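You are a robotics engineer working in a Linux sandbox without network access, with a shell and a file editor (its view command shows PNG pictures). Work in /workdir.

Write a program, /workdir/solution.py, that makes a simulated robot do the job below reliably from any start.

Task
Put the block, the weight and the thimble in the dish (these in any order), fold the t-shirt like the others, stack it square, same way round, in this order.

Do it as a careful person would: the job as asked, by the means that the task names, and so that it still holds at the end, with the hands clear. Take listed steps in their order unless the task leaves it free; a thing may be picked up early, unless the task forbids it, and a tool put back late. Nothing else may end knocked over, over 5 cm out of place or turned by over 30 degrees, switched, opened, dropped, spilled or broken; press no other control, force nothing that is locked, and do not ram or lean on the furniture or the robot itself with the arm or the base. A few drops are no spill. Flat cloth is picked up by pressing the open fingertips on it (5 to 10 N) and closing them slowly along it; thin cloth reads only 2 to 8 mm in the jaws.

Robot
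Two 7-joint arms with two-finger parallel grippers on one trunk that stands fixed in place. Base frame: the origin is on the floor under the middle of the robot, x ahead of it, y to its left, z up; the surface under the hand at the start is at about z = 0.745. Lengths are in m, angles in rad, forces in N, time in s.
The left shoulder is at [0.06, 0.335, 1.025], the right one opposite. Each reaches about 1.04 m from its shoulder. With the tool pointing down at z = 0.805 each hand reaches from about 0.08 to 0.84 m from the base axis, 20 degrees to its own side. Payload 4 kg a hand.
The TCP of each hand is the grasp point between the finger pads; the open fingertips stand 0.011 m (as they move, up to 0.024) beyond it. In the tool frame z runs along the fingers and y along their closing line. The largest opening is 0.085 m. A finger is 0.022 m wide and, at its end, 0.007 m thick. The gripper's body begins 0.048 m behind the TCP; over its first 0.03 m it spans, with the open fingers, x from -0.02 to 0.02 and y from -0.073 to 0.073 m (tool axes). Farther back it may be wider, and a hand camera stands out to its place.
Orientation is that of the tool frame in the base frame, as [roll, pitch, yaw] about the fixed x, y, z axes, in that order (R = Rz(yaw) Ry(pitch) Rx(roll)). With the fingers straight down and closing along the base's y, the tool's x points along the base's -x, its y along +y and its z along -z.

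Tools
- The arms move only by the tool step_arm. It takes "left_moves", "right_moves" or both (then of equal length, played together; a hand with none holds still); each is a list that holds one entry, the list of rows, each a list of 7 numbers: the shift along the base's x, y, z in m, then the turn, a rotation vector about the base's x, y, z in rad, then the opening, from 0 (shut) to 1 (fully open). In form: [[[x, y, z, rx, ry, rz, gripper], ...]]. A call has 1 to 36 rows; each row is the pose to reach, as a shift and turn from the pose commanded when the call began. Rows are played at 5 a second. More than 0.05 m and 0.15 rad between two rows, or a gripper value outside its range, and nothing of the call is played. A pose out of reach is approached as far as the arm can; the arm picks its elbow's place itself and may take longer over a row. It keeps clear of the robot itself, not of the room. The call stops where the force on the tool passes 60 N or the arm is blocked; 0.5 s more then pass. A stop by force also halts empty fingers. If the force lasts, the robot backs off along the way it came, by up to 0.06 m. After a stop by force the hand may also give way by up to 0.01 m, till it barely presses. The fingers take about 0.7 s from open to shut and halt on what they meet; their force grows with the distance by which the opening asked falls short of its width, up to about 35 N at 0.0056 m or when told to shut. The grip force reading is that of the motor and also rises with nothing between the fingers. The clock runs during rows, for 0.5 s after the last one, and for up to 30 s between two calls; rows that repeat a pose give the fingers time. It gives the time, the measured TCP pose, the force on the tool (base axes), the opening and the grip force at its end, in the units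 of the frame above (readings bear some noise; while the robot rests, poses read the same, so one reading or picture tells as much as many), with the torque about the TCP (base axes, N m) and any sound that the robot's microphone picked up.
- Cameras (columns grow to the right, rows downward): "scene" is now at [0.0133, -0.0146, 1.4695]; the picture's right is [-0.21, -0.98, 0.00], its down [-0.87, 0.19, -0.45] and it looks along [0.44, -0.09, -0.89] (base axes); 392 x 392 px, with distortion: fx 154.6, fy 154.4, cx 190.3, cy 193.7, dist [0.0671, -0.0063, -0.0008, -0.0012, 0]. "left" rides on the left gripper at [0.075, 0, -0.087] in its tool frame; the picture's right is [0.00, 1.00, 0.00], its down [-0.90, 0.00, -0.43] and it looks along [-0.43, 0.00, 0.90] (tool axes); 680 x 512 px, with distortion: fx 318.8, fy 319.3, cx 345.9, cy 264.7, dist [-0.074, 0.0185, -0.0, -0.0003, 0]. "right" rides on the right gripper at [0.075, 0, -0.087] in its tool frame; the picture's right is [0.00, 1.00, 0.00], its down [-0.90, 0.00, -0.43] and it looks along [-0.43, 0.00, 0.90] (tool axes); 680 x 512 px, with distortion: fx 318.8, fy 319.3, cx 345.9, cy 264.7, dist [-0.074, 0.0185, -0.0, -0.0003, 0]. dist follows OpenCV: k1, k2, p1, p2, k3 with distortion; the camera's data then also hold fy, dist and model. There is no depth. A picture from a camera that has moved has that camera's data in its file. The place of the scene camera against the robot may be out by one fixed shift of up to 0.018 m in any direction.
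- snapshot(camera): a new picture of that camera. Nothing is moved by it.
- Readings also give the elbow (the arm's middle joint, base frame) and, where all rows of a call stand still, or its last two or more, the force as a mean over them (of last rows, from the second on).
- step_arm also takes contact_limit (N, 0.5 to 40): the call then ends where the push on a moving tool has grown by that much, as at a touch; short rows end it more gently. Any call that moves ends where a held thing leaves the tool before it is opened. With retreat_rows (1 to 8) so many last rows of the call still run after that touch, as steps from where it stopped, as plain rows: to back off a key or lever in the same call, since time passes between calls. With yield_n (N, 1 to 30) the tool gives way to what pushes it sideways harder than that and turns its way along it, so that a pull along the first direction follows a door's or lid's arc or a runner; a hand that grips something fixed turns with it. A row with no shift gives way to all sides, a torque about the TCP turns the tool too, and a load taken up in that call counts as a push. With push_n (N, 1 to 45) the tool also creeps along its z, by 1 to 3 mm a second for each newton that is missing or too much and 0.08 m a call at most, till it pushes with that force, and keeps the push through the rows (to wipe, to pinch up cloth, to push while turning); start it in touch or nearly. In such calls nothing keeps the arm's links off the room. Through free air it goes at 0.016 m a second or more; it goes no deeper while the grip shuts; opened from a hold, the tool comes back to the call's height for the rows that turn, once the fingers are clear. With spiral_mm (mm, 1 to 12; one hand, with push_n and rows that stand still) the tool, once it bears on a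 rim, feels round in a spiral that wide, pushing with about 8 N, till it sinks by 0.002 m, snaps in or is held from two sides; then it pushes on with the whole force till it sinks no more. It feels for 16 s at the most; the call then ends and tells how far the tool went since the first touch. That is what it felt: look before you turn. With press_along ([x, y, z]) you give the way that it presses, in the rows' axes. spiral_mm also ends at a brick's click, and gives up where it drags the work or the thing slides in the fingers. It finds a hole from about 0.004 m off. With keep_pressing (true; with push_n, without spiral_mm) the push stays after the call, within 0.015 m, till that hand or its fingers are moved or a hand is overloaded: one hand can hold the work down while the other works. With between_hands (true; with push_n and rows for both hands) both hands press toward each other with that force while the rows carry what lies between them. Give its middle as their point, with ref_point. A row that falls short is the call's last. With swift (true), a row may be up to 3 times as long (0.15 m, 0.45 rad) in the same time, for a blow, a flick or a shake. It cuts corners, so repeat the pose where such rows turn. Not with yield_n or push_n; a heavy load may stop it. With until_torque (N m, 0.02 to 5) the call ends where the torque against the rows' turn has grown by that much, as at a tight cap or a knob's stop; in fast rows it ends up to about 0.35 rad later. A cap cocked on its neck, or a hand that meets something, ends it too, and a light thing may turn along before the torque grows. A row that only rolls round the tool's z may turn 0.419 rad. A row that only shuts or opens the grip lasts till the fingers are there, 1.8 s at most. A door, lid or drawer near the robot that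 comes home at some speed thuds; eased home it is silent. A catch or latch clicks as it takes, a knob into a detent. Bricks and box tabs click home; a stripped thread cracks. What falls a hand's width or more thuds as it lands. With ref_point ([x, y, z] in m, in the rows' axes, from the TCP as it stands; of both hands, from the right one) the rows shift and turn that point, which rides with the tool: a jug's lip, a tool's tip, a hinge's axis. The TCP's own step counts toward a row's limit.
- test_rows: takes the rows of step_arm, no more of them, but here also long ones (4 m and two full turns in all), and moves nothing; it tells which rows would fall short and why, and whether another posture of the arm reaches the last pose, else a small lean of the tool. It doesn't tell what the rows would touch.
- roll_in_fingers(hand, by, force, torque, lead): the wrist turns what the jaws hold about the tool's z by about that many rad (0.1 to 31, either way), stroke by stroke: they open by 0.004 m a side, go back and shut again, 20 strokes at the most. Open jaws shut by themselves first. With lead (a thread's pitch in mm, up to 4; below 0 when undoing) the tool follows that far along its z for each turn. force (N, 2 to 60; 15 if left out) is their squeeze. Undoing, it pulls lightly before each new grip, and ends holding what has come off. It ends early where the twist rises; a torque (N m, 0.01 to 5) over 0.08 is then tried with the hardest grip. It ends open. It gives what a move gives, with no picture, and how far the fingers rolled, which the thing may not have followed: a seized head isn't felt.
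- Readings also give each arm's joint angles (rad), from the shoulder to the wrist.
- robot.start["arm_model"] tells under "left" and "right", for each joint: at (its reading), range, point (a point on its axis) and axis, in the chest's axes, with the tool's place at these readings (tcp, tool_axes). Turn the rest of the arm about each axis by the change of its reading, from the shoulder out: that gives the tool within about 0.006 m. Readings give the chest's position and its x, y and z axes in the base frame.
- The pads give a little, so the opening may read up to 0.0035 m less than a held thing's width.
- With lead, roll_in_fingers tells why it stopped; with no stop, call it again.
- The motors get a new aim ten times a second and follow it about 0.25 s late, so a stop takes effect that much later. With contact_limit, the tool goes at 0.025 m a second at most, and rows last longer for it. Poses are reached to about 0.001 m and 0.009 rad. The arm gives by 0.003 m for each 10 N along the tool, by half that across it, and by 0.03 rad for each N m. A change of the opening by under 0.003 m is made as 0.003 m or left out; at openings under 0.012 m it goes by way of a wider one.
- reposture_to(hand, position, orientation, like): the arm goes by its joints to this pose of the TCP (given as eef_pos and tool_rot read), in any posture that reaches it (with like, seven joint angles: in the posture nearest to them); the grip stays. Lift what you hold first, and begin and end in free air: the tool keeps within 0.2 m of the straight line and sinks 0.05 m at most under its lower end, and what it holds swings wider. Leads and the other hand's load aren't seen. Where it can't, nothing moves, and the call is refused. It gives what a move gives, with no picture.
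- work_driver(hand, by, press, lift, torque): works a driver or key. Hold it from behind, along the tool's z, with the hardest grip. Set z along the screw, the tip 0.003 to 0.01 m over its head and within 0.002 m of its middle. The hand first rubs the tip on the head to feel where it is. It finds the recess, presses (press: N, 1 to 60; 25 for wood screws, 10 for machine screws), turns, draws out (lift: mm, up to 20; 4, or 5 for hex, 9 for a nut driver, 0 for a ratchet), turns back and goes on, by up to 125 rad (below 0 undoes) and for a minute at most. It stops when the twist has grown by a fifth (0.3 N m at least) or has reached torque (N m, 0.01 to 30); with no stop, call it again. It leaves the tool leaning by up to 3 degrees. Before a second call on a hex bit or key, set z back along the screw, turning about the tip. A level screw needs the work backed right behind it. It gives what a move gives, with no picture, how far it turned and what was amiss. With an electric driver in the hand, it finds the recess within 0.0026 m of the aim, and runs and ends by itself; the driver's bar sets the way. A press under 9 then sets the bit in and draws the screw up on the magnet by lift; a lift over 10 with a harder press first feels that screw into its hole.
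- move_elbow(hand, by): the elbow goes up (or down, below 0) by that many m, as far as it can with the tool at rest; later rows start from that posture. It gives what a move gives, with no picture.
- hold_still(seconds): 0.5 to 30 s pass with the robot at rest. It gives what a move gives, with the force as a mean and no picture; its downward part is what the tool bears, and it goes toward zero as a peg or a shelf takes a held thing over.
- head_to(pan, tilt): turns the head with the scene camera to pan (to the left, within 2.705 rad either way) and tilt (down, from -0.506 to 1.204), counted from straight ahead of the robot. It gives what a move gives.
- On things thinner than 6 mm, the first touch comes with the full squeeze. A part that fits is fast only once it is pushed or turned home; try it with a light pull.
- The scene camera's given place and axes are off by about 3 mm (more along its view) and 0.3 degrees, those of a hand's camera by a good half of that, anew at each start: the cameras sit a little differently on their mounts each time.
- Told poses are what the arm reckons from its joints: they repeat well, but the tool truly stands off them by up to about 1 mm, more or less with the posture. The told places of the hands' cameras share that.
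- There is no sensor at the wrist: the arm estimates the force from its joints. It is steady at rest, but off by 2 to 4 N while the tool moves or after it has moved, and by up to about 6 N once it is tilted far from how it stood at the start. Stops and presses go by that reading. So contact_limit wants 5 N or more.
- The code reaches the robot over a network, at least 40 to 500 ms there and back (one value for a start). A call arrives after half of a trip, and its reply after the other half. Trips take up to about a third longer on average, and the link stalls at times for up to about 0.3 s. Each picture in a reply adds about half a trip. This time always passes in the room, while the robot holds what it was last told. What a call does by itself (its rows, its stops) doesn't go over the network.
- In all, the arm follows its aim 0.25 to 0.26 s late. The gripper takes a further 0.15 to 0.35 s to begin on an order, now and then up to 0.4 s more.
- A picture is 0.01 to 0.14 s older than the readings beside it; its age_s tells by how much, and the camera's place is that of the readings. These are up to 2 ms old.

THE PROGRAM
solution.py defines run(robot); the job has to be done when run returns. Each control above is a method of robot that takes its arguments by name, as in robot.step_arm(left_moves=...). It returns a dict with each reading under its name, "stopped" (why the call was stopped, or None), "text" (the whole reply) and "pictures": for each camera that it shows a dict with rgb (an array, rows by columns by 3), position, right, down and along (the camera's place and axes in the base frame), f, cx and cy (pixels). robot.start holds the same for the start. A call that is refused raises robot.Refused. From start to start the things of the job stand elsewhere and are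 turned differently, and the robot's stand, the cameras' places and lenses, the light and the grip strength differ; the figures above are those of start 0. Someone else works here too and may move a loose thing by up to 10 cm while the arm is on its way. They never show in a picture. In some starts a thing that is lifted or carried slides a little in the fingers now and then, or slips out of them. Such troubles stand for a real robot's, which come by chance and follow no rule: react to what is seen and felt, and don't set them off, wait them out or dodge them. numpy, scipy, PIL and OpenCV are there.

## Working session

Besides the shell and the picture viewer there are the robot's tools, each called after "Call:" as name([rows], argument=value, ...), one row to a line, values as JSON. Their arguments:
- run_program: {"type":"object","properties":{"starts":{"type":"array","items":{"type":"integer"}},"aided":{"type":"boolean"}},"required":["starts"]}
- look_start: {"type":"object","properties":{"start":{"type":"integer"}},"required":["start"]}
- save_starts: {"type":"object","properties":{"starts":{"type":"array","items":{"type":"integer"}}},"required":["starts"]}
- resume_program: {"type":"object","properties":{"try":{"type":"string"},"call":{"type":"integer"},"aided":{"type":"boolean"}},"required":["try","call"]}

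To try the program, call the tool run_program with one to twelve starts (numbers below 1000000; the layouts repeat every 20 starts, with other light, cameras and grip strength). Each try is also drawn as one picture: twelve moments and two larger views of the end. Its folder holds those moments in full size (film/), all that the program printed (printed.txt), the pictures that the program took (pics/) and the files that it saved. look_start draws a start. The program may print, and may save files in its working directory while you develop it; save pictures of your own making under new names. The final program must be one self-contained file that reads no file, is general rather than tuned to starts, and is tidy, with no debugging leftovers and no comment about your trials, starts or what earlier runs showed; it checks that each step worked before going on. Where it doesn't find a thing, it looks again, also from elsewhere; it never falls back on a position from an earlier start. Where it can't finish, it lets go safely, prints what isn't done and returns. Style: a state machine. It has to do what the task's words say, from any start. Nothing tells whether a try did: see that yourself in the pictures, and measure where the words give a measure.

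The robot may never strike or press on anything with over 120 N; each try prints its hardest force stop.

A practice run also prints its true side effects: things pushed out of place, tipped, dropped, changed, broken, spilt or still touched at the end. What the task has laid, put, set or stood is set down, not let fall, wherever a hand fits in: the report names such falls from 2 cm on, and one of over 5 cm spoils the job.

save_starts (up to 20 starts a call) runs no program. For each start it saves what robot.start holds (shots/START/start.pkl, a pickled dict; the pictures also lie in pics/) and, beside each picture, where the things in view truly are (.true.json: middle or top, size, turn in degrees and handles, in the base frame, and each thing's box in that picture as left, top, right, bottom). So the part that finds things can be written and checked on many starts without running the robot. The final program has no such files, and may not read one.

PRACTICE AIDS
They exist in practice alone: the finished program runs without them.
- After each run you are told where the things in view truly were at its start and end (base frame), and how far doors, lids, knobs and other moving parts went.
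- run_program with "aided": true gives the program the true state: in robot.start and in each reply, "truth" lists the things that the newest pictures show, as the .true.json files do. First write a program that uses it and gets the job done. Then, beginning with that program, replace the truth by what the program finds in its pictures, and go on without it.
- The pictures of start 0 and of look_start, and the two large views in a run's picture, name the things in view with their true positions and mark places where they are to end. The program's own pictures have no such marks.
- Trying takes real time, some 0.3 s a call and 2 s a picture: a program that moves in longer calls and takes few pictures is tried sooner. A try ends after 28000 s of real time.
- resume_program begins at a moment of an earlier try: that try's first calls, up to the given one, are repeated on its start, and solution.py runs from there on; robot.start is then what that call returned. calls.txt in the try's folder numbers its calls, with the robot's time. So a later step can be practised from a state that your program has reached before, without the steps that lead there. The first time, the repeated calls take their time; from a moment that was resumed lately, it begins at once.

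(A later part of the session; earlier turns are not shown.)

```bash
cd /workdir; ls; wc -l dev/core.py; cat mk.py; cat dev/debug.py; cat dev/x5.py
```

```text
dev
mk.py
pics
runs
shots
solution.py
start0
tmp
1268 dev/core.py
#!/usr/bin/env python
# mk.py [stop=STATE] [verb=N] [resume=path.pk] [as=STATE] [extra=file]
import sys,base64,re,os
o=dict(a.split('=',1) for a in sys.argv[1:])
core=open('/workdir/dev/core.py').read()
states=sorted(set(re.findall(r'return self\.(\w+)(?: if [^\n]* else self\.(\w+))?\n',core[core.index('class Job'):])))
names={n for p in states for n in p if n}|{'survey'}
names={n for n in names if f'def {n}(self)' in core}
res=None
if 'resume' in o:
    b=os.path.basename(o['resume'])[:-3].split('_',2)
    res=(o.get('as',b[2]),int(b[1]),base64.b64encode(open(o['resume'],'rb').read()).decode())
    print('resume at call',res[1],res[0])
wrap=[n for n in ("pinch","draw") if f"def {n}(" in core and "nowrap" not in o]
cfg=f"\nSTOP={o.get('stop')!r}; VERB={int(o.get('verb',1))}; RESUME={res!r}; STATES={sorted(names)!r}; WRAP={wrap!r}\n"
extra=open(o['extra']).read() if 'extra' in o else ''
open('/workdir/solution.py','w').write(core+'\n'+extra+cfg+open('/workdir/dev/debug.py').read())
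compile(open('/workdir/solution.py').read(),'s','exec'); print(sorted(names))


# ================= development harness
import pickle as _pk, time as _tm, base64 as _b64, traceback as _tb
np.set_printoptions(precision=3, suppress=True, linewidth=200)
_D = dict(n=0, calls=0, t0=_tm.time(), state='', truth=None)
def _f(p):
    return None if p is None else f"({p.centre[0]:.3f},{p.centre[1]:.3f} h{p.heading:.1f} {p.length:.3f}x{p.width:.3f})"
class _Rob:
    def __init__(s, r): s._r = r; s.start = r.start; s.Refused = r.Refused
    def __getattr__(s, k):
        fn = getattr(s._r, k)
        def call(**kw):
            _D['calls'] += 1
            r = fn(**kw)
            if r.get('truth') is not None: _D['truth'] = r['truth']
            if r.get('stopped') and 'left the tool' not in r['stopped'] and ('changed by as' not in r['stopped'] or VERB > 1): print(f"   c{_D['calls']} stop: {r['stopped'][:70]}")
            return r
        return call
_view = Arms.view
def _v(self, camera, picture=None):
    v = _view(self, camera, picture)
    aim = self.now(camera) if camera in SIDE else None
    d = dict(v.picture); d['white'] = self.white[camera]; d['truth'] = _D['truth']; d['call'] = _D['calls']
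    d['aim'] = None if aim is None else (aim.tip, aim.yaw, aim.lean, self.width(camera))
    _pk.dump(d, open(f"v{_D['n']:02d}_{_D['state']}_{camera}.pkl", 'wb')); _D['n'] += 1
    return v
Arms.view = _v
_play = Arms.play
def _p(self, plans, options):
    ok = _play(self, plans, options)
    if VERB > 1 or (not ok and not self.reading['stopped']):
        print(f"   c{_D['calls']} ok={ok}", *(f"{h[0]} {self.now(h).tip} want {p[-1].tip} y{p[-1].yaw:.0f} l{p[-1].lean.round()} w{self.width(h):.4f} F{np.round(self.reading[h+'_contact_force'])} el{np.array(self.reading[h+'_elbow'])} q{np.round(self.reading[h+'_joint angles'],2)}" for h, p in plans.items()))
        if not ok and not self.reading['stopped'] and _D.setdefault('txt', 0) < 2: _D['txt'] += 1; print(self.reading['text'][-300:])
    return ok
Arms.play = _p
def _wrap(name):
    fn = getattr(Job, name)
    def w(self, *a, **k):
        r = fn(self, *a, **k)
        R = self.arms.reading
        if name == 'pinch' or _D.get('last') == 'pinch': print(f" {name[0]}{self.arms.width('left')*1000:.1f},{self.arms.width('right')*1000:.1f}", end='')
        _D['last'] = name
        return r
    w.__name__ = name
    setattr(Job, name, w)
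_slant = Job.slant_on_pile
def _sl(self):
    r = _slant(self)
    t = next((o for o in _D['truth'] or [] if o['name'] == 'yellow t-shirt'), None)
    print(f" slant {r:.1f}" + (f" neck{(self.pile.local(np.array(t['neck'][:2]))*1000).round()}" if t else ''), end='')
    return r
Job.slant_on_pile = _sl
for _n in WRAP: _wrap(_n)
def _state(name):
    fn = getattr(Job, name)
    def w(self):
        _D['state'] = name
        keep = {k: v for k, v in vars(self).items() if k != 'arms'}
        keep['_arms'] = {k: v for k, v in vars(self.arms).items() if k not in ('robot', 'reading')}
        _pk.dump(_flat(keep), open(f"s_{_D['calls']:03d}_{name}.pk", 'wb'))
        if VERB and (VERB > 1 or name not in ('survey', 'seek_dish', 'clear_thing', 'check_dish', 'shift_shirt', 'leave_packet')): print(f"\n{name} c{_D['calls']} {_f(self.shirt) if name in ('turn_packet','stack','check_stack') else ''}" + (f" dish{_f(self.dish)} pile{_f(self.pile)}" if VERB > 1 else ''), end='', flush=True)
        if name == STOP: return None
        return fn(self)
    w.__name__ = name
    setattr(Job, name, w)
def _flat(o):
    if isinstance(o, Thing): return ('Thing', o.name)
    if hasattr(o, '__dataclass_fields__'): return ('DC', type(o).__name__, {k: _flat(v) for k, v in vars(o).items()})
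    if isinstance(o, dict): return {_flat(k): _flat(v) for k, v in o.items()}
    if isinstance(o, list): return [_flat(v) for v in o]
    return o
def _unflat(o):
    if isinstance(o, tuple) and o and isinstance(o[0], str) and o[0] == 'Thing': return next(t for t in THINGS if t.name == o[1])
    if isinstance(o, tuple) and o and isinstance(o[0], str) and o[0] == 'DC': return globals()[o[1]](**_unflat(o[2]))
    if isinstance(o, dict): return {_unflat(k): _unflat(v) for k, v in o.items()}
    if isinstance(o, list): return [_unflat(v) for v in o]
    return o
for _n in STATES: _state(_n)
_run = run
def run(robot):
    robot = _Rob(robot)
    if RESUME:
        name, calls, blob = RESUME
        _D['calls'] = calls
        init = Job.__init__
        def ini(self, r):
            r.start.setdefault('pictures', {})
            init(self, r)
            keep = _unflat(_pk.loads(_b64.b64decode(blob)))
            vars(self.arms).update(keep.pop('_arms')); vars(self).update(keep)
        Job.__init__ = ini
        jr = Job.run
        Job.run = lambda self, state: jr(self, getattr(self, name))
    _run(robot)
    print(f"end c{_D['calls']} real={_tm.time()-_D['t0']:.0f}")
import random
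_carry=Job.carry; _slipped=set()
def _c(self,thing,hand,path,**how):
    if len(path)==2 and thing.name not in _slipped and random.random()<0.8:
        _slipped.add(thing.name)
        d=np.linalg.norm(path[1].tip-path[0].tip); back=random.choice([0.0,0.015,0.03,0.04,0.05,0.06,0.075,0.09])
        t=max(0,1-back/d)
        self.arms.move({hand:[path[0],path[0].toward(path[1],t)]},step=0.03); self.arms.set_gap({hand:min(OPEN,thing.width+0.02)},rest=2); self.arms.move({hand:[self.arms.now(hand).shifted(z=0.05)]}); self.arms.set_gap({hand:0.0})
        print(f'[drop {thing.name} {back}]',end=' ')
        path=[self.arms.now(hand)]
    return _carry(self,thing,hand,path,**how)
Job.carry=_c
```

```bash
cd /workdir; sed -n 1,520p dev/core.py
```

```text
"""Clear the t-shirt into the dish, fold it, and stack it on the pile.

The shirt lies face down with its collar away from the robot.  Both sides are
folded in and the hem is brought up to the collar.  The packet is then turned
half round on the table, taken up by its fold with both hands, and drawn over
the pile's far edge, which leaves it face up with the collar away from the robot.

Lengths are in metres and angles in degrees; places are in the base frame.
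"""
from collections import Counter
from contextlib import suppress
from dataclasses import dataclass, replace

import cv2
import numpy as np
from scipy.spatial.transform import Rotation

SIDE = {"left": 1, "right": -1}
OTHER = {"left": "right", "right": "left"}
SHOULDER = {hand: np.array([0.06, 0.335 * sign, 1.025]) for hand, sign in SIDE.items()}
TIP_BEYOND_TCP = 0.024
TIP_BEYOND_WRIST = 0.333
WRIST_NEAR, WRIST_FAR = 0.285, 0.718     # comfortable distances of a wrist from its shoulder
SHOULDER_ROOM = 0.21                     # and from the other one, seen from above
MOST_STRAIN = 0.011
OPEN = 0.085
FINGER_WIDTH = 0.022
FINGERS_DOWN = Rotation.from_matrix(np.diag([-1.0, 1.0, -1.0]))

TABLE = 0.745
CLOTH = TABLE + 0.004
RIM = TABLE + 0.02
PILE_TOP = TABLE + 0.042
CLEAR = TABLE + 0.11                     # fingertips at this height pass over everything
FOLDED_LENGTH, FOLDED_WIDTH = 0.225, 0.178


class Trouble(Exception):
    """A step did not work.  Its state is tried again, or else the earlier state `redo`."""

    def __init__(self, reason, redo=None):
        super().__init__(reason)
        self.redo = redo


class Unfinished(Exception):
    """The job cannot be taken further."""


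# ---------------------------------------------------------------- geometry

def unit(angle):
    return np.array([np.cos(np.radians(angle)), np.sin(np.radians(angle))])


def azimuth(vector):
    return float(np.degrees(np.arctan2(vector[1], vector[0])))


def nearest_angle(angle, near, period=360):
    return near + (angle - near + period / 2) % period - period / 2


def at_height(xy, z):
    return np.array([xy[0], xy[1], z], float)


def swing(lean):
    """The turn that makes downward fingers lean along the vector `lean`, by its length."""
    return Rotation.from_rotvec(np.radians(lean) @ [[0, -1, 0], [1, 0, 0]])


@dataclass(frozen=True)
class Aim:
    """A hand's pose: where its shut fingertips meet, its yaw, its lean and its opening.

    The jaws close along the azimuth yaw + 90; the camera is on the side yaw + 180.
    """
    tip: np.ndarray
    yaw: float
    lean: np.ndarray
    gap: float

    @staticmethod
    def upright(xy, z, yaw, gap=OPEN):
        return Aim(at_height(xy, z), yaw, np.zeros(2), gap)

    @property
    def rotation(self):
        return swing(self.lean) * Rotation.from_euler("z", self.yaw, degrees=True) * FINGERS_DOWN

    @property
    def axes(self):
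        return self.rotation.as_matrix().T

    @property
    def tcp(self):
        return self.tip - TIP_BEYOND_TCP * self.axes[2]

    @property
    def wrist(self):
        return self.tip - TIP_BEYOND_WRIST * self.axes[2]

    def with_rotation(self, rotation):
        along = rotation.as_matrix()[:, 2]
        lean = unit(azimuth(along)) * np.degrees(np.arccos(np.clip(-along[2], -1, 1)))
        yaw = azimuth((swing(lean).inv() * rotation * FINGERS_DOWN.inv()).as_matrix()[:, 0])
        return replace(self, yaw=nearest_angle(yaw, self.yaw), lean=lean)

    def tipped(self, toward, angle):
        return self.with_rotation(swing(unit(toward) * angle) * self.rotation)

    def shifted(self, xy=(0, 0), z=0.0, **changes):
        return replace(self, tip=self.tip + at_height(xy, z), **changes)

    def backed_off(self, distance):
        return replace(self, tip=self.tip - distance * self.axes[2])

    def on_corner(self):
        """The same pose, moved so that the fingertips' lowest corner is where `tip` was."""
        across = self.axes[0] * -np.sign(self.axes[0][2])
        share = min(1.0, abs(across[2]) / 0.2)
        return replace(self, tip=self.tip - FINGER_WIDTH / 2 * across * [share, share, 1])

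    def toward(self, other, share):
        return Aim(*(a + share * (b - a) for a, b in zip(vars(self).values(), vars(other).values())))


def strain(hand, wrists):
    """How far wrists at these places lie outside the arm's comfortable room; negative inside."""
    reach = np.linalg.norm(wrists - SHOULDER[hand], axis=-1)
    room = np.linalg.norm((wrists - SHOULDER[OTHER[hand]])[..., :2], axis=-1)
    return np.maximum.reduce([WRIST_NEAR - reach, reach - WRIST_FAR, SHOULDER_ROOM - room])


def reachable(hand, aim):
    """The aim, with the least added lean at which the hand can reach it."""
    if strain(hand, aim.wrist) <= MOST_STRAIN + 0.001:
        return aim
    outward = azimuth(aim.tip - SHOULDER[hand])
    ways = unit(outward + np.array([0, 180, 30, -30, 150, -150, 60, -60, 120, -120, 90, -90])).T
    leans = np.concatenate([ways * angle for angle in range(1, 81)])
    fits = strain(hand, aim.tip - TIP_BEYOND_WRIST * swing(leans).apply(aim.axes[2])) <= 0
    if not fits.any():
        raise Trouble(f"a place is out of the {hand} hand's reach")
    return aim.with_rotation(swing(leans[fits.argmax()]) * aim.rotation)


def yaw_for(hand, xy, closing):
    """The yaw that closes the jaws along `closing` and leaves the wrist room to roll."""
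    outward = azimuth(np.asarray(xy)[:2] - SHOULDER[hand][:2])
    return nearest_angle(closing + 90, outward + 105 * SIDE[hand], 180)


def edge_aim(hand, tip, heading, yaw, inward, pitch, gap=0.0):
    """A hand on a cloth edge that runs across `heading`, leaning in toward the other hand."""
    return Aim(tip, heading + yaw, unit(heading - 90 * SIDE[hand]) * inward, gap).tipped(heading, pitch)


def edge_leans(hand, tip, heading, inward, pitch):
    """The leans nearest to (inward, pitch) at which `tip` is within reach, or None."""
    inwards, pitches = np.meshgrid(inward + np.arange(-10.0, 26), np.arange(-35.0, 91))
    i, p = np.radians(inwards)[..., None], np.radians(pitches)[..., None]
    along = (np.cos(i) * (np.sin(p) * at_height(unit(heading), 0) - np.cos(p) * [0, 0, 1])
             + np.sin(i) * at_height(unit(heading - 90 * SIDE[hand]), 0))
    strains = strain(hand, tip - TIP_BEYOND_WRIST * along)
    cost = (2 * (inwards - inward)) ** 2 + (pitches - pitch) ** 2 + (4000 * np.maximum(strains, 0)) ** 2
    cost[strains > MOST_STRAIN] = np.inf
    best = np.unravel_index(cost.argmin(), cost.shape)
    return (inwards[best], pitches[best]) if np.isfinite(cost[best]) else None


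@dataclass(frozen=True)
class EdgeHold:
    """A cloth edge held between both hands."""
    half_span: float
    yaw: dict
    inward: dict

    def tip(self, hand, middle, z, heading):
        corner = FINGER_WIDTH / 2 * np.sin(np.radians(self.inward[hand]))
        return at_height(middle + unit(heading + 90) * SIDE[hand] * self.half_span, z + corner)

    def reaches(self, middle, z, heading):
        return all(edge_leans(hand, self.tip(hand, middle, z, heading), heading, self.inward[hand], 0)
                   for hand in SIDE)

    def paths(self, stations, right_stations=None):
        """Both hands' aims for the stations (middle, height, heading, pitch) of the edge."""
        paths = {hand: [] for hand in SIDE}
        for pair in zip(stations, right_stations or stations):
            pitch = pair[0][3]
            for hand, (middle, z, heading, _) in zip(SIDE, pair):
                tip = self.tip(hand, middle, z, heading)
                leans = edge_leans(hand, tip, heading, self.inward[hand], pitch)
                if leans is None:
                    raise Trouble(f"the cloth would be out of the {hand} hand's reach")
                pitch = min(leans[1], 60)
                paths[hand].append(edge_aim(hand, tip, heading, self.yaw[hand], *leans))
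        return paths


@dataclass(frozen=True)
class Patch:
    """A rectangle on the table; `length` lies along `heading`."""
    centre: np.ndarray
    heading: float
    length: float
    width: float

    @staticmethod
    def around(points, heading=None):
        """The least rectangle around the points: along `heading`, or else along its long side."""
        centre, (a, b), angle = cv2.minAreaRect(points.astype(np.float32))
        if heading is None:
            best = nearest_angle(angle if a > b else angle + 90, 0, 180)
        else:
            best = nearest_angle(angle, heading, 90)
        if abs(nearest_angle(best - angle, 0, 180)) > 45:
            a, b = b, a
        return Patch(np.array(centre), best, a, b)

    @property
    def ahead(self):
        return unit(self.heading)

    @property
    def aside(self):
        return unit(self.heading + 90)

    def point(self, along, across=0.0):
        return self.centre + along * self.ahead + across * self.aside

    def turned(self, angle, about):
        """The rectangle turned about the point on its axis that lies `about` ahead of its centre."""
        return replace(self, centre=self.point(about) - about * unit(self.heading + angle),
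                       heading=self.heading + angle)

    def local(self, points):
        return (points - self.centre) @ np.column_stack([self.ahead, self.aside])

    def distance(self, points):
        """How far the points lie outside; negative inside."""
        return (np.abs(self.local(points)) - [self.length / 2, self.width / 2]).max(axis=-1)


# ---------------------------------------------------------------- pictures

class View:
    """A picture with its camera, balanced so that the table is grey."""

    def __init__(self, picture, white, aim=None):
        self.picture = picture
        self.rgb = picture["rgb"].astype(np.float32) / white.astype(np.float32)
        self.free = np.ones(self.rgb.shape[:2], np.uint8)
        if aim is not None:
            self.hide_gripper(aim)

    @staticmethod
    def table_colour(picture):
        rgb = picture["rgb"].reshape(-1, 3).astype(float)
        bright = rgb.max(axis=1)
        grey = (np.ptp(rgb, axis=1) < 0.22 * bright) & (bright > 0.6 * np.percentile(bright, 90))
        return np.median(rgb[grey], axis=0) if grey.mean() > 0.03 else np.full(3, 200.0)

    def project(self, points):
        pic = self.picture
        x, y, z = ((points - pic["position"]) @ np.asarray(pic[axis]) for axis in ("right", "down", "along"))
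        z = np.maximum(z, 1e-3)
        x, y = x / z, y / z
        shrink = 2.5 / np.maximum(np.hypot(x, y), 2.5)
        x, y = x * shrink, y * shrink
        k1, k2, p1, p2, k3 = pic.get("dist", np.zeros(5))
        r2 = x * x + y * y
        radial = 1 + r2 * (k1 + r2 * (k2 + r2 * k3))
        u = x * radial + 2 * p1 * x * y + p2 * (r2 + 2 * x * x)
        v = y * radial + p1 * (r2 + 2 * y * y) + 2 * p2 * x * y
        return np.stack([pic["f"] * u + pic["cx"], pic.get("fy", pic["f"]) * v + pic["cy"]], axis=-1)

    def hide_gripper(self, aim):
        inner, end = aim.gap / 2 - 0.003, finger_end(aim.gap) + 0.004
        pad = [(0.014, inner, end), (0.014, inner + 0.016, end), (0.014, inner, -0.03),
               (0.016, inner + 0.026, -0.015)]
        links = [(0.014, inner, -0.022), (0.016, inner + 0.026, -0.012), (0.021, 0.08, -0.05),
                 (0.023, 0.08, -0.08), (0.023, min(inner, 0.004), -0.075)]
        body = [(0.024, 0.045, -0.052), (0.024, 0, -0.052), (0.04, 0.045, -0.08), (0.04, 0, -0.08)]
        for part in (pad, links, body):
            for sign in (1, -1):
                corners = np.array([(x * flip, y * sign, z) for x, y, z in part for flip in (1, -1)])
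                pixels = self.project(aim.tcp + corners @ aim.axes).astype(np.int32)
                cv2.fillConvexPoly(self.free, cv2.convexHull(pixels), 0)


def finger_end(gap):
    """How far the fingertips stand beyond the TCP; they swing back as the jaws open."""
    link = 0.0572
    return TIP_BEYOND_TCP - link + np.sqrt(link ** 2 - (gap / 2 - 0.005) ** 2)


class Plan:
    """A square of a level plane as a view shows it, drawn as if from straight above."""

    def __init__(self, view, centre, z, reach, cell=0.0015):
        steps = np.arange(-reach, reach, cell)
        self.cell = cell
        self.xy = np.asarray(centre)[:2] + np.stack(np.meshgrid(steps, steps, indexing="ij"), axis=-1)
        pixels = view.project(np.dstack([self.xy, np.full(self.xy.shape[:2], z)])).astype(np.float32)
        self.seen = cv2.remap(view.free, pixels, None, cv2.INTER_NEAREST) > 0
        rgb = cv2.remap(view.rgb, pixels, None, cv2.INTER_LINEAR, borderMode=cv2.BORDER_REPLICATE)
        red, green, blue = cv2.split(cv2.GaussianBlur(rgb, (0, 0), 0.7))
        self.bright = np.maximum.reduce([red, green, blue]) + 0.02
        self.yellowness = (np.minimum(red, green) - blue) / self.bright
        self.warmth = (red - blue) / self.bright
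        self.cloth = self.seen & (self.yellowness > 0.27)
        self.teal = self.seen & ((np.minimum(green, blue) - red) / self.bright > 0.2)
        self.colourless = self.seen & (np.abs(self.warmth) < 0.25) & (self.yellowness < 0.2) & ~self.teal

    def disc(self, diameter):
        size = 2 * int(round(diameter / self.cell / 2)) + 1
        return cv2.getStructuringElement(cv2.MORPH_ELLIPSE, (size, size))

    def blobs(self, mask, thinnest, least, most=np.inf):
        """The mask's parts with areas in the range, holes filled and thin bits dropped, largest first."""
        mask = cv2.morphologyEx(mask.astype(np.uint8), cv2.MORPH_OPEN, self.disc(thinnest))
        contours, hierarchy = cv2.findContours(mask, cv2.RETR_CCOMP, cv2.CHAIN_APPROX_SIMPLE)
        parts = []
        for index, contour in enumerate(contours):
            if hierarchy[0, index, 3] < 0 and least <= cv2.contourArea(contour) * self.cell ** 2 <= most:
                parts.append(cv2.drawContours(np.zeros_like(mask), [contour], 0, 1, cv2.FILLED) > 0)
        return sorted(parts, key=lambda part: -part.sum())

    def ring(self, part, width):
        return (cv2.dilate(part.astype(np.uint8), self.disc(2 * width)) > 0) & ~part

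    def whole(self, part):
        return self.seen[self.ring(part, 0.003)].mean() > 0.97

    def cloth_at(self, xy, least=0.012):
        """The piece of cloth that lies nearest to xy."""
        parts = self.blobs(self.cloth, 0.003, least)
        if not parts:
            raise Trouble("no cloth is in sight")
        return min(parts, key=lambda part: np.linalg.norm(self.xy[part] - xy, axis=1).min())


def fit_edge(points, origin, outward, span):
    """The line through the outermost points within `span` to either side of origin.

    Returns its point level with origin and the azimuth of its outward normal.
    """
    across = (points - origin) @ unit(outward + 90)
    along = (points - origin) @ unit(outward)
    middles = np.arange(-span + 0.002, span, 0.004)
    rim = np.array([(middle, along[strip].max()) for middle in middles
                    if (strip := np.abs(across - middle) <= 0.002).any()]).reshape(-1, 2)
    if len(rim) < max(3, len(middles) / 3):
        raise Trouble("an edge of the cloth is not in sight")
    first, second = np.triu_indices(len(rim), max(1, len(rim) // 3))
    slope = np.median((rim[second, 1] - rim[first, 1]) / (rim[second, 0] - rim[first, 0]))
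    offset = np.median(rim[:, 1] - slope * rim[:, 0])
    return origin + offset * unit(outward), outward - float(np.degrees(np.arctan(slope)))


def extreme(points, direction):
    """The middle of the points that lie farthest along the azimuth."""
    along = points @ unit(direction)
    return points[along > along.max() - 0.001].mean(axis=0)


def fit_patch(points, heading):
    """A folded garment's rectangle, from its two long edges and its ends."""
    rough = Patch.around(points, heading)
    (left, to_left), (right, to_right) = (
        fit_edge(points, rough.centre, rough.heading + 90 * sign, 0.36 * rough.length) for sign in (1, -1))
    heading = (to_left + to_right) / 2
    middle = (left + right) / 2
    start, end = np.percentile((points - middle) @ unit(heading), [0.05, 99.95])
    return Patch(middle + unit(heading) * (start + end) / 2, heading, end - start, np.linalg.norm(left - right))


@dataclass(frozen=True)
class Flank:
    """One side of a shirt that is still spread: its seam and its cuff."""
    hem_corner: np.ndarray
    heading: float
    cuff: np.ndarray
    cuff_outward: float

    @staticmethod
    def find(points, sign, heading):
        """The flank on that side, or None if no sleeve stands out there."""
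        corner = extreme(points, heading + 135 * sign)
        seam, outward = fit_edge(points, corner + 0.11 * unit(heading), heading + 90 * sign, 0.09)
        heading = outward - 90 * sign
        corner = seam + unit(heading) * ((corner - seam) @ unit(heading))
        sleeve = points[(points - seam) @ unit(outward) > 0.015]
        if len(sleeve) < 0.025 * len(points):
            return None
        upper, lower = extreme(sleeve, heading + 70 * sign), extreme(sleeve, heading + 165 * sign)
        cuff, cuff_outward = fit_edge(sleeve, (upper + lower) / 2, azimuth(upper - lower) + 90 * sign, 0.03)
        return Flank(corner, heading, cuff, cuff_outward)


def find_block(view, near):
    plan = Plan(view, near, TABLE + 0.024, 0.3)
    wood = plan.seen & (plan.warmth > 0.17) & (plan.yellowness > 0.05) & (plan.yellowness < 0.33)
    for part in plan.blobs(wood & (plan.warmth < 0.56), 0.016, 0.004, 0.013):
        patch = Patch.around(plan.xy[part])
        if 0.12 < patch.length < 0.2 and 0.035 < patch.width < 0.085 and plan.whole(part):
            yield patch


def find_weight(view, near):
    """A dark round spot; where its shadow makes that too large, only darker parts count."""
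    plan = Plan(view, near, TABLE + 0.009, 0.3)
    shade = plan.bright / np.percentile(plan.bright[plan.seen], 70)
    for darkest in (0.66, 0.52, 0.4):
        dark = (shade < 0.3) | ((shade < darkest) & (plan.yellowness < 0.25))
        found = False
        for part in plan.blobs(dark & plan.seen & ~plan.teal, 0.009, 0.0009, 0.004):
            patch = Patch.around(plan.xy[part])
            on_table = (plan.teal | (shade > 0.45))[plan.ring(part, 0.015)].mean() > 0.6
            if 0.033 < patch.width < 0.06 and patch.length < 0.085 and on_table and plan.whole(part):
                depth = cv2.distanceTransform(part.astype(np.uint8), cv2.DIST_L2, cv2.DIST_MASK_PRECISE)
                found = True
                yield Patch(plan.xy[depth > 0.9 * depth.max()].mean(axis=0), 0.0, 0.044, 0.044)
        if found:
            return


def find_thimble(view, near):
    found = list(thimble_on_colour(view, near))
    return found + [patch for patch in thimble_on_table(view, near)
                    if all(other.distance(patch.centre) > 0.01 for other in found)]


def thimble_on_colour(view, near):
    """Its sides mirror the cloth or the dish, but its top is bright and colourless."""
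    plan = Plan(view, near, TABLE + 0.024, 0.25, 0.001)
    level = np.percentile(plan.bright[plan.seen], 50)
    for part in plan.blobs(plan.colourless, 0.004, 0.00003, 0.0007):
        ring = plan.ring(part, 0.008)
        shine = plan.bright[part].max()
        if shine > 0.7 * level and plan.seen[ring].all() and (plan.cloth | plan.teal)[ring].mean() > 0.6:
            top = part & (plan.bright > 0.6 * shine)
            yield Patch(plan.xy[top].mean(axis=0), 0.0, 0.021, 0.021)


def thimble_on_table(view, near):
    """On the bare table it is a small patch of sharp edges that run in all directions."""
    plan = Plan(view, near, TABLE + 0.014, 0.2, 0.001)
    level = np.percentile(plan.bright[plan.seen], 70)
    usable = plan.seen & (np.abs(plan.warmth) < 0.4) & ~plan.cloth & ~plan.teal
    for part in plan.blobs(plan.bright < 0.4 * level, 0.006, 0.0005):
        usable &= ~(part | plan.ring(part, 0.004))
    usable = cv2.erode(usable.astype(np.uint8), plan.disc(0.004))
    light = np.log(cv2.GaussianBlur(plan.bright, (0, 0), 0.8))
    slopes = [cv2.Sobel(light, cv2.CV_32F, *order, scale=1 / 8) * usable for order in ((1, 0), (0, 1))]
    weight = 1 / np.maximum(np.hypot(*slopes), 0.06)
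    xx, xy, yy = (cv2.GaussianBlur(a * b * weight, (0, 0), 7)
                  for a, b in ((slopes[0], slopes[0]), slopes, (slopes[1], slopes[1])))
    edges = (xx + yy) / 2 - np.hypot((xx - yy) / 2, xy)
    for row, column in np.argwhere((edges > 0.009) & (edges == cv2.dilate(edges, plan.disc(0.04)))):
        away = np.linalg.norm(plan.xy - plan.xy[row, column], axis=-1)
        ring = (away > 0.022) & (away < 0.034)
        ground = plan.cloth | plan.teal | (plan.colourless & (plan.bright > 0.55 * level))
        if plan.seen[away < 0.02].all() and ground[ring].mean() > 0.84 and usable[away < 0.008].mean() > 0.6:
            spot = (away < 0.015) & (edges > 0.6 * edges[row, column])
            yield Patch(plan.xy[spot].mean(axis=0), 0.0, 0.021, 0.021)


def find_dish(view, near):
    plan = Plan(view, near, TABLE + 0.017, 0.35, 0.002)
    teal = cv2.morphologyEx(plan.teal.astype(np.uint8), cv2.MORPH_CLOSE, plan.disc(0.02))
    for part in plan.blobs(teal, 0.006, 0.008):
        yield Patch.around(plan.xy[part]), plan.whole(part)


def refit_dish(view, dish):
    """Where a dish of known size lies, from as much of it as shows past the fingers and their load."""
    plan = Plan(view, dish.centre, TABLE + 0.017, 0.26, 0.002)
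    bare = plan.seen & (np.abs(plan.warmth) < 0.12) & (plan.bright > 0.4)
    for part in plan.blobs(bare, 0.002, 0, 0.003):
        bare &= ~part
    evidence = plan.teal.astype(np.float32) - (bare | (plan.seen & (plan.yellowness > 0.38)))
    steps = plan.xy - plan.xy[len(plan.xy) // 2, len(plan.xy) // 2]
    margin = int((0.26 - 0.135) / plan.cell)
    fits = []
    for heading in dish.heading + np.arange(-30, 30.1, 1.5):
        stencil = replace(dish, centre=np.zeros(2), heading=heading).distance(steps[margin:-margin, margin:-margin])
        scores = cv2.matchTemplate(evidence, np.clip(0.5 - stencil / plan.cell, 0, 1).astype(np.float32), cv2.TM_CCORR)
        row, column = np.unravel_index(scores.argmax(), scores.shape)
        shift = plan.cell * (np.array([row, column]) - margin)
        fits.append((scores.max(), replace(dish, centre=dish.centre + shift, heading=heading)))
    score, best = max(fits, key=lambda fit: fit[0])
    return best if score * plan.cell ** 2 > 0.004 else None


@dataclass(frozen=True)
class Thing:
    """A loose thing: how it is found, its size, how low it is gripped and its place in the dish."""
    name: str
    find: callable
    length: float
    width: float
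    height: float
    tip_height: float
    slot: tuple

    @property
    def oblong(self):
        return self.length > 2 * self.width

    def at(self, centre, heading):
        return Patch(centre, heading, self.length, self.width)

    def axis(self, patch):
        """Points along its middle line."""
        return np.array([patch.point(share * (self.length - self.width)) for share in np.linspace(-0.5, 0.5, 5)])
```

```bash
cd /workdir; sed -n 520,900p dev/core.py
```

```text
    def finger_marks(self, centre, closing, gap):
        """Points under the two fingers, on their way in from that gap."""
        outs = np.linspace(self.width / 2 + 0.003, gap / 2 + 0.009, 6)
        return np.array([centre + sign * out * unit(closing) + side * unit(closing + 90)
                         for sign in (1, -1) for out in outs for side in np.linspace(-0.5, 0.5, 5) * FINGER_WIDTH])


THINGS = (
    Thing("block", find_block, 0.15, 0.045, 0.035, TABLE + 0.009, (0.0, 0.022)),
    Thing("weight", find_weight, 0.044, 0.044, 0.036, TABLE + 0.006, (-0.04, -0.027)),
    Thing("thimble", find_thimble, 0.021, 0.021, 0.024, TABLE + 0.007, (0.05, -0.028)),
)


# ---------------------------------------------------------------- the robot

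class Arms:
    """The two arms and their cameras."""

    def __init__(self, robot):
        self.robot = robot
        self.reading = robot.start
        self.yaw = {hand: self.wound_yaw(hand) for hand in SIDE}
        self.gap = {hand: min(OPEN, self.width(hand)) for hand in SIDE}
        self.white = {camera: View.table_colour(picture) for camera, picture in robot.start["pictures"].items()}

    def wound_yaw(self, hand):
        """The hand's yaw, roughly, counting the turns that its last joint is wound by."""
        forearm = azimuth(np.subtract(self.reading[f"{hand}_eef_pos"], self.reading[f"{hand}_elbow"]))
        return forearm + SIDE[hand] * (180 - np.degrees(self.reading[f"{hand}_joint angles"][6]))

    def width(self, hand):
        return self.reading[f"{hand}_grip_width"]

    def now(self, hand):
        rotation = Rotation.from_euler("xyz", self.reading[f"{hand}_tool_rot"])
        tip = self.reading[f"{hand}_eef_pos"] + TIP_BEYOND_TCP * rotation.as_matrix()[:, 2]
        return Aim(tip, self.yaw[hand], np.zeros(2), self.gap[hand]).with_rotation(rotation)

    def view(self, camera, picture=None):
        if picture is None:
            picture = self.robot.snapshot(camera=camera)["pictures"][camera]
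        white = self.white.setdefault(camera, View.table_colour(picture))
        aim = replace(self.now(camera), gap=self.width(camera)) if camera in SIDE else None
        return View(picture, white, aim)

    def move(self, paths, step=0.04, rows=1, rest=0, **options):
        """Take the hands through their aims together.  Returns whether they got to the end."""
        plans = {hand: [self.now(hand)] for hand in paths}
        for index in range(max(map(len, paths.values()))):
            legs = {hand: (plans[hand][-1], reachable(hand, path[min(index, len(path) - 1)]))
                    for hand, path in paths.items()}
            count = max(max(rows, np.linalg.norm(b.tip - a.tip) / step,
                            (abs(b.yaw - a.yaw) + np.linalg.norm(b.lean - a.lean)) / 8)
                        for a, b in legs.values())
            for hand, (a, b) in legs.items():
                plans[hand] += [a.toward(b, share) for share in np.linspace(0, 1, int(np.ceil(count)) + 1)[1:]]
        plans = {hand: plan + plan[-1:] * rest for hand, plan in plans.items()}
        for first in range(0, len(next(iter(plans.values()))) - 1, 36):
            if not self.play({hand: plan[first:first + 37] for hand, plan in plans.items()}, options):
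                return False
        return True

    def play(self, plans, options):
        moves = {}
        for hand, (start, *aims) in plans.items():
            origin, back = start.tcp, start.rotation.inv()
            moves[f"{hand}_moves"] = [[[*map(float, aim.tcp - origin), *map(float, (aim.rotation * back).as_rotvec()),
                                       float(np.clip(aim.gap / OPEN, 0, 1))] for aim in aims]]
        self.reading = self.robot.step_arm(**moves, **options)
        arrived = not self.reading["stopped"]
        for hand, plan in plans.items():
            reached = self.now(hand)
            nearest = min(plan, key=lambda aim: np.linalg.norm(aim.tip - reached.tip)
                          + 0.1 * (aim.rotation * reached.rotation.inv()).magnitude())
            self.yaw[hand], self.gap[hand] = nearest.yaw, plan[-1].gap
            arrived &= np.linalg.norm(reached.tip - plan[-1].tip) < (0.04 if "push_n" in options else 0.015)
        return arrived

    def go(self, paths, **how):
        """Move empty hands.  They stop once when they leave cloth that they pressed, so try twice."""
        if not (self.move(paths, **how) or self.move(paths, **how)):
            raise Trouble("a hand was stopped on its way")

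    def travel(self, goals):
        """Bring empty hands to their goals, rising clear of the table first."""
        paths = {}
        for hand, goal in goals.items():
            now = self.now(hand)
            paths[hand] = [now.shifted(z=max(0.0, CLEAR - now.tip[2])),
                           goal.shifted(z=max(0.0, CLEAR - goal.tip[2])), goal]
        self.go(paths, rest=1)

    def set_gap(self, gaps, rest=1):
        self.move({hand: [replace(self.now(hand), gap=gap)] for hand, gap in gaps.items()}, rest=rest)

    def press(self, hands, force):
        self.move({hand: [self.now(hand)] for hand in hands}, rows=5, push_n=force)

    def look_down(self, hand, xy, height, yaw):
        """A view in which the place xy lies in the middle of the part that the fingers leave free."""
        self.travel({hand: Aim.upright(xy + unit(yaw) * (0.05 - 0.2 * height), TABLE + height, yaw)})
        return self.view(hand)


@dataclass(frozen=True)
class Pinch:
    """A place on a cloth's edge, and the hand's pose for pinching it up."""
    edge: np.ndarray
    outward: float
    bite: float              # how far in from the edge the inner finger stands
    pose: Aim
    thinnest: float          # the least that the jaws read with all layers between them
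    height: float = CLOTH

    @property
    def inner(self):
        return self.edge - self.bite * unit(self.outward)

    @property
    def aim(self):
        middle = self.inner + self.pose.gap / 2 * unit(self.outward)
        return replace(self.pose, tip=at_height(middle, CLOTH)).on_corner()


class Laying:
    """The way of the packet, hanging by its fold from both hands, from the table onto the pile."""

    BITE = 0.042
    HOLD = EdgeHold(0.38 * FOLDED_WIDTH, {"left": 90, "right": -270}, {"left": 42, "right": 0})
    LOWEST = PILE_TOP + FOLDED_LENGTH - BITE - 0.04

    def __init__(self, hold, packet, middle, pile):
        self.hold, self.packet, self.middle, self.pile = hold, packet, middle, pile
        self.beyond = pile.length / 2 + self.reach(pile, hold)
        self.high = PILE_TOP + packet.length - self.BITE + 0.04
        self.uneven = 0.0            # how much more of the cloth the left hand has bitten off than the right

    @classmethod
    def reach(cls, pile, hold=HOLD):
        """How far past the pile's far edge the packet can be lowered, up to as far as is of use."""
        return next((past for past in np.arange(0.05, -0.12, -0.002)
                     if hold.reaches(pile.point(pile.length / 2 + past), cls.LOWEST, pile.heading)), -0.12)

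    @classmethod
    def hold_for(cls, pile, beyond):
        """The left hand leans inward no more than it will have to over the pile."""
        tip = cls.HOLD.tip("left", pile.point(beyond), cls.LOWEST, pile.heading)
        needed, _ = edge_leans("left", tip, pile.heading, 30, 30) or (42, 0)
        return replace(cls.HOLD, inward={"left": float(np.clip(needed, 30, 42)), "right": 0})

    def lift(self):
        packet = self.packet
        return self.hold.paths([(self.middle - back * packet.ahead, z, packet.heading, pitch) for back, z, pitch in (
            (0.03, TABLE + 0.075, -10), (0.06, TABLE + packet.length - self.BITE, 0), (0.06, self.high, 0))])

    def carry(self):
        start, end = self.middle - 0.06 * self.packet.ahead, self.pile.point(self.beyond)
        return self.hold.paths([(start + share * (end - start), self.high,
                                 self.packet.heading + share * (self.pile.heading - self.packet.heading), 30 * share)
                                for share in np.linspace(0, 1, 9)[1:]])

    def over_pile(self, numbers):
        """The paths through these stations, of which the first hangs high beyond the pile and the last lies on it."""
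        sides = []
        for sign in SIDE.values():
            bite = self.BITE + sign * self.uneven / 2
            drop, far, end = self.packet.length - bite, self.pile.length / 2, bite - self.packet.length / 2 + 0.004
            stations = [(self.beyond, drop + 0.04, 30), (self.beyond, drop - 0.022, 30),
                        (min(self.beyond, far - 0.008), drop - 0.037, 30), (min(self.beyond, far - 0.058), drop - 0.062, 30),
                        (end + 0.082, 0.085, 25), (end + 0.042, 0.05, 20), (end, 0.028, 10)]
            sides.append([(self.pile.point(along), PILE_TOP + z, self.pile.heading, pitch)
                          for along, z, pitch in (stations[number] for number in numbers)])
        return self.hold.paths(*sides)

    def lower(self):
        return self.over_pile([1])

    def wipe(self):
        """The pile's far edge wipes the hanging halves flat as they are drawn over it."""
        return self.over_pile([2, 3, 4, 5, 6])

    def peel(self):
        return self.over_pile([5, 4, 3, 0])


# ---------------------------------------------------------------- the job

class Job:
    """The state machine.  Each state does one step, checks it, and names the next state."""

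    TRIES = 6

    def __init__(self, robot):
        self.arms = Arms(robot)
        self.waiting = list(THINGS)
        self.folded = self.stacked = False
        self.places = {}
        self.shirt = self.dish = self.pile = self.pile_home = self.body_width = None

    def not_done(self):
        return ([f"the {thing.name} is not in the dish" for thing in self.waiting]
                + ["the t-shirt is not folded"] * (not self.folded)
                + ["the t-shirt is not stacked square on the pile"] * (not self.stacked))

    def run(self, state):
        setbacks = Counter()
        while state is not None:
            try:
                state = state()
            except (Trouble, self.arms.robot.Refused) as trouble:
                print(f"{state.__name__}: {trouble}")
                step = state.__name__, len(self.waiting)
                setbacks[step] += 1
                if setbacks[step] == self.TRIES:
                    raise Unfinished(trouble) from trouble
                self.let_go()
                state = getattr(trouble, "redo", None) or state

    def let_go(self):
        """Set down whatever is held, open, and rise."""
        arms = self.arms
        troubles = Trouble, arms.robot.Refused
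        holding = [hand for hand in SIDE if arms.gap[hand] == 0 and arms.width(hand) > 0.0005]
        if holding:
            with suppress(*troubles):
                arms.move({hand: [replace(arms.now(hand), tip=at_height(arms.now(hand).tip, CLOTH))]
                           for hand in holding}, step=0.01, contact_limit=6)
            with suppress(*troubles):
                arms.set_gap({hand: min(OPEN, arms.width(hand) + 0.02) for hand in holding})
        for hand in [*SIDE] * 2:
            now = arms.now(hand)
            if now.tip[2] < CLEAR - 0.01:
                with suppress(*troubles):
                    arms.move({hand: [now.shifted(z=CLEAR - now.tip[2])]})

    def parked(self, hand):
        """Out of the other arm's way: the left hand past the dish, the right one over the pile."""
        spot = np.array([0.4, self.shirt.centre[1] + (0.5 if hand == "left" else -0.4)])
        return Aim.upright(spot, TABLE + 0.24, azimuth(spot - SHOULDER[hand][:2]) + 60 * SIDE[hand])

    def park(self, *hands):
        away = {hand: self.parked(hand) for hand in hands
                if np.linalg.norm(self.arms.now(hand).tip - self.parked(hand).tip) > 0.06}
        if away:
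            self.arms.travel(away)

    # -- finding things

    def survey(self):
        """Find the shirt roughly, then the dish, the pile and the loose things from above it."""
        arms = self.arms
        for pan in (None, 0.0, -0.6, 0.6):
            if pan is not None:
                arms.travel({hand: Aim.upright((0.45, 0.35 * sign), 1.08, 30 * sign) for hand, sign in SIDE.items()})
                arms.robot.head_to(pan=pan, tilt=1.05)
            plans = [Plan(arms.view(camera), (0.6, 0), CLOTH, 0.8, 0.005) for camera in ("scene", *SIDE)]
            cloth = cv2.blur(np.any([plan.cloth for plan in plans], axis=0).astype(np.float32), (81, 81))
            if cloth.max() > 0.5:
                break
        else:
            raise Trouble("the t-shirt is not in sight")
        self.shirt = Patch(plans[0].xy[cloth > 0.97 * cloth.max()].mean(axis=0), 0.0, 0.44, 0.5)
        view = self.look_at_spread_shirt()[0]
        self.find_pile(view)
        for thing in THINGS:
            if patch := self.sight(thing, view, self.shirt.centre):
                self.places[thing] = patch
        self.dish = next((dish for dish, _ in find_dish(view, self.shirt.point(0, 0.25))), None)
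        return self.seek_dish

    def look_at_spread_shirt(self):
        """A view from high above, and the points that the shirt covers in it."""
        self.park("left")
        for _ in range(3):
            view = self.arms.look_down("right", self.shirt.point(-0.03), 0.36, -3)
            plan = Plan(view, self.shirt.centre, CLOTH - 0.001, 0.42)
            points = plan.xy[plan.cloth_at(self.shirt.centre, 0.05)]
            left, right = (extreme(points, self.shirt.heading + 135 * sign) for sign in (1, -1))
            heading = azimuth(left - right) - 90
            before, hem = self.shirt.centre, (left + right) / 2
            self.shirt = replace(self.shirt, centre=hem + unit(heading) * self.shirt.length / 2, heading=heading)
            if np.linalg.norm(self.shirt.centre - before) < 0.05:
                return view, points
        raise Trouble("the whole t-shirt does not come into view")

    def find_pile(self, view):
        plan = Plan(view, self.shirt.centre, TABLE + 0.03, 0.7, 0.003)
        for part in plan.blobs(plan.cloth, 0.05, 0.012, 0.08):
            if self.shirt.distance(plan.xy[part].mean(axis=0)) > 0:
                self.pile = Patch.around(plan.xy[part], self.shirt.heading)
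                return

    def look_at_dish(self, near):
        self.park("right")
        for offset in ((0, 0), (0, 0), (0.15, 0.1), (-0.05, 0.15), (0.25, -0.1)):
            view = self.arms.look_down("left", near + offset, 0.2, 90)
            for dish, whole in find_dish(view, near + offset):
                near = dish.centre
                if whole:
                    self.dish = dish
                    return view
        raise Trouble("the dish is not in sight")

    def others(self, thing):
        return {other: patch for other, patch in self.places.items() if other is not thing}

    def sight(self, thing, view, near):
        """The thing as the view shows it nearest to `near`, leaving out spots on the pile or on larger things."""
        taken = [patch for other, patch in self.others(thing).items() if other.width > 2 * thing.width]
        found = [patch for patch in thing.find(view, near)
                 if all(other.distance(patch.centre) > 0.005 for other in taken + [self.pile] if other)]
        return min(found, key=lambda patch: np.linalg.norm(patch.centre - near), default=None)

    def search(self, thing):
        """Look for the thing where it was last, then from other places."""
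        last = self.places.get(thing, self.shirt).centre
        spots = [last, self.dish.centre] + [self.shirt.point(*spot) for spot in (
            (0, 0), (-0.05, 0.18), (-0.05, -0.15), (0.15, 0.15), (0.15, -0.15), (-0.15, 0))]
        for spot in spots:
            hand = "left" if spot[1] > self.shirt.centre[1] - 0.03 else "right"
            self.park(OTHER[hand])
            patch = self.sight(thing, self.arms.look_down(hand, spot, 0.2, 70 * SIDE[hand]), spot)
            if patch:
                return patch
        raise Trouble(f"the {thing.name} is not in sight")

    # -- the loose things

    def room(self, thing, points):
        """How far the points keep from the dish's rim and the other things, counted up to a centimetre."""
        rim = np.abs(self.dish.distance(points) + 0.003).min() - 0.003
        return min(0.01, rim, *(other.distance(points).min() for other in self.others(thing).values()))

    def in_dish(self, thing, patch):
        return self.dish.distance(thing.axis(patch)).max() < 0.002 - thing.width / 2

    def well_placed(self, thing, patch):
        """Whether the thing lies in the dish and leaves room for those to come."""
        strays = np.abs(self.dish.local(thing.axis(patch))[:, 1] - thing.slot[1]).max()
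        return self.in_dish(thing, patch) and (strays < 0.012 or not thing.oblong or len(self.waiting) == 1)

    def free_slot(self, thing):
        """The thing's place in the dish, moved along it if something else lies there."""
        along, across = thing.slot

        def merit(shift):
            marks = thing.finger_marks(self.dish.point(along + shift, across), self.dish.heading, thing.width + 0.01)
            return self.room(thing, marks) - 0.01 * abs(shift)

        shifts = [0.0] if thing.oblong else [s for s in np.arange(-0.14, 0.14, 0.005) if abs(along + s) < 0.075]
        return along + max(shifts, key=merit), across

    def plan_carry(self, thing, patch):
        """The hand, and its poses at the thing and in the dish, with the least lean that reaches both."""
        slot = self.dish.point(*self.free_slot(thing))
        if thing.oblong:
            closings, leaving = [patch.heading + 90], self.dish.heading + 90
        else:
            leaving = self.dish.heading
            closings = [leaving + turn for turn in (0, 30, -30, 60, -60, 90)]
        taking, gap = max(((closing, thing.width + play) for play in (0.04, 0.028, 0.018) for closing in closings),
                          key=lambda grip: self.room(thing, thing.finger_marks(patch.centre, *grip)) + 0.25 * grip[1])
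        for angle in range(0, 36, 3):
            for hand in SIDE:
                yaws = yaw_for(hand, patch.centre, taking), yaw_for(hand, slot, leaving)
                for toward in range(0, 360, 30) if angle else [0]:
                    take, leave = (Aim(at_height(xy, thing.tip_height), yaw, unit(toward + yaw) * angle, 0.0)
                                   for xy, yaw in zip((patch.centre, slot), yaws))
                    if all(strain(hand, aim.wrist + [0, 0, z]) <= 0 for aim in (take, leave) for z in (0, 0.05)):
                        lift = (thing.width / 2 + 0.007) * abs(take.axes[1][2]) + 0.011 * abs(take.axes[0][2])
                        return hand, take.shifted(z=lift, gap=gap), leave.shifted(z=lift)
        raise Trouble(f"the {thing.name} is out of reach")

    def approach(self, thing):
        """Bring open jaws over the thing, following it if it has been moved.  None if it needs no carrying."""
        patch = self.places.get(thing) or self.search(thing)
        for _ in range(5):
            self.places[thing] = patch
            hand, take, _ = self.plan_carry(thing, patch)
```

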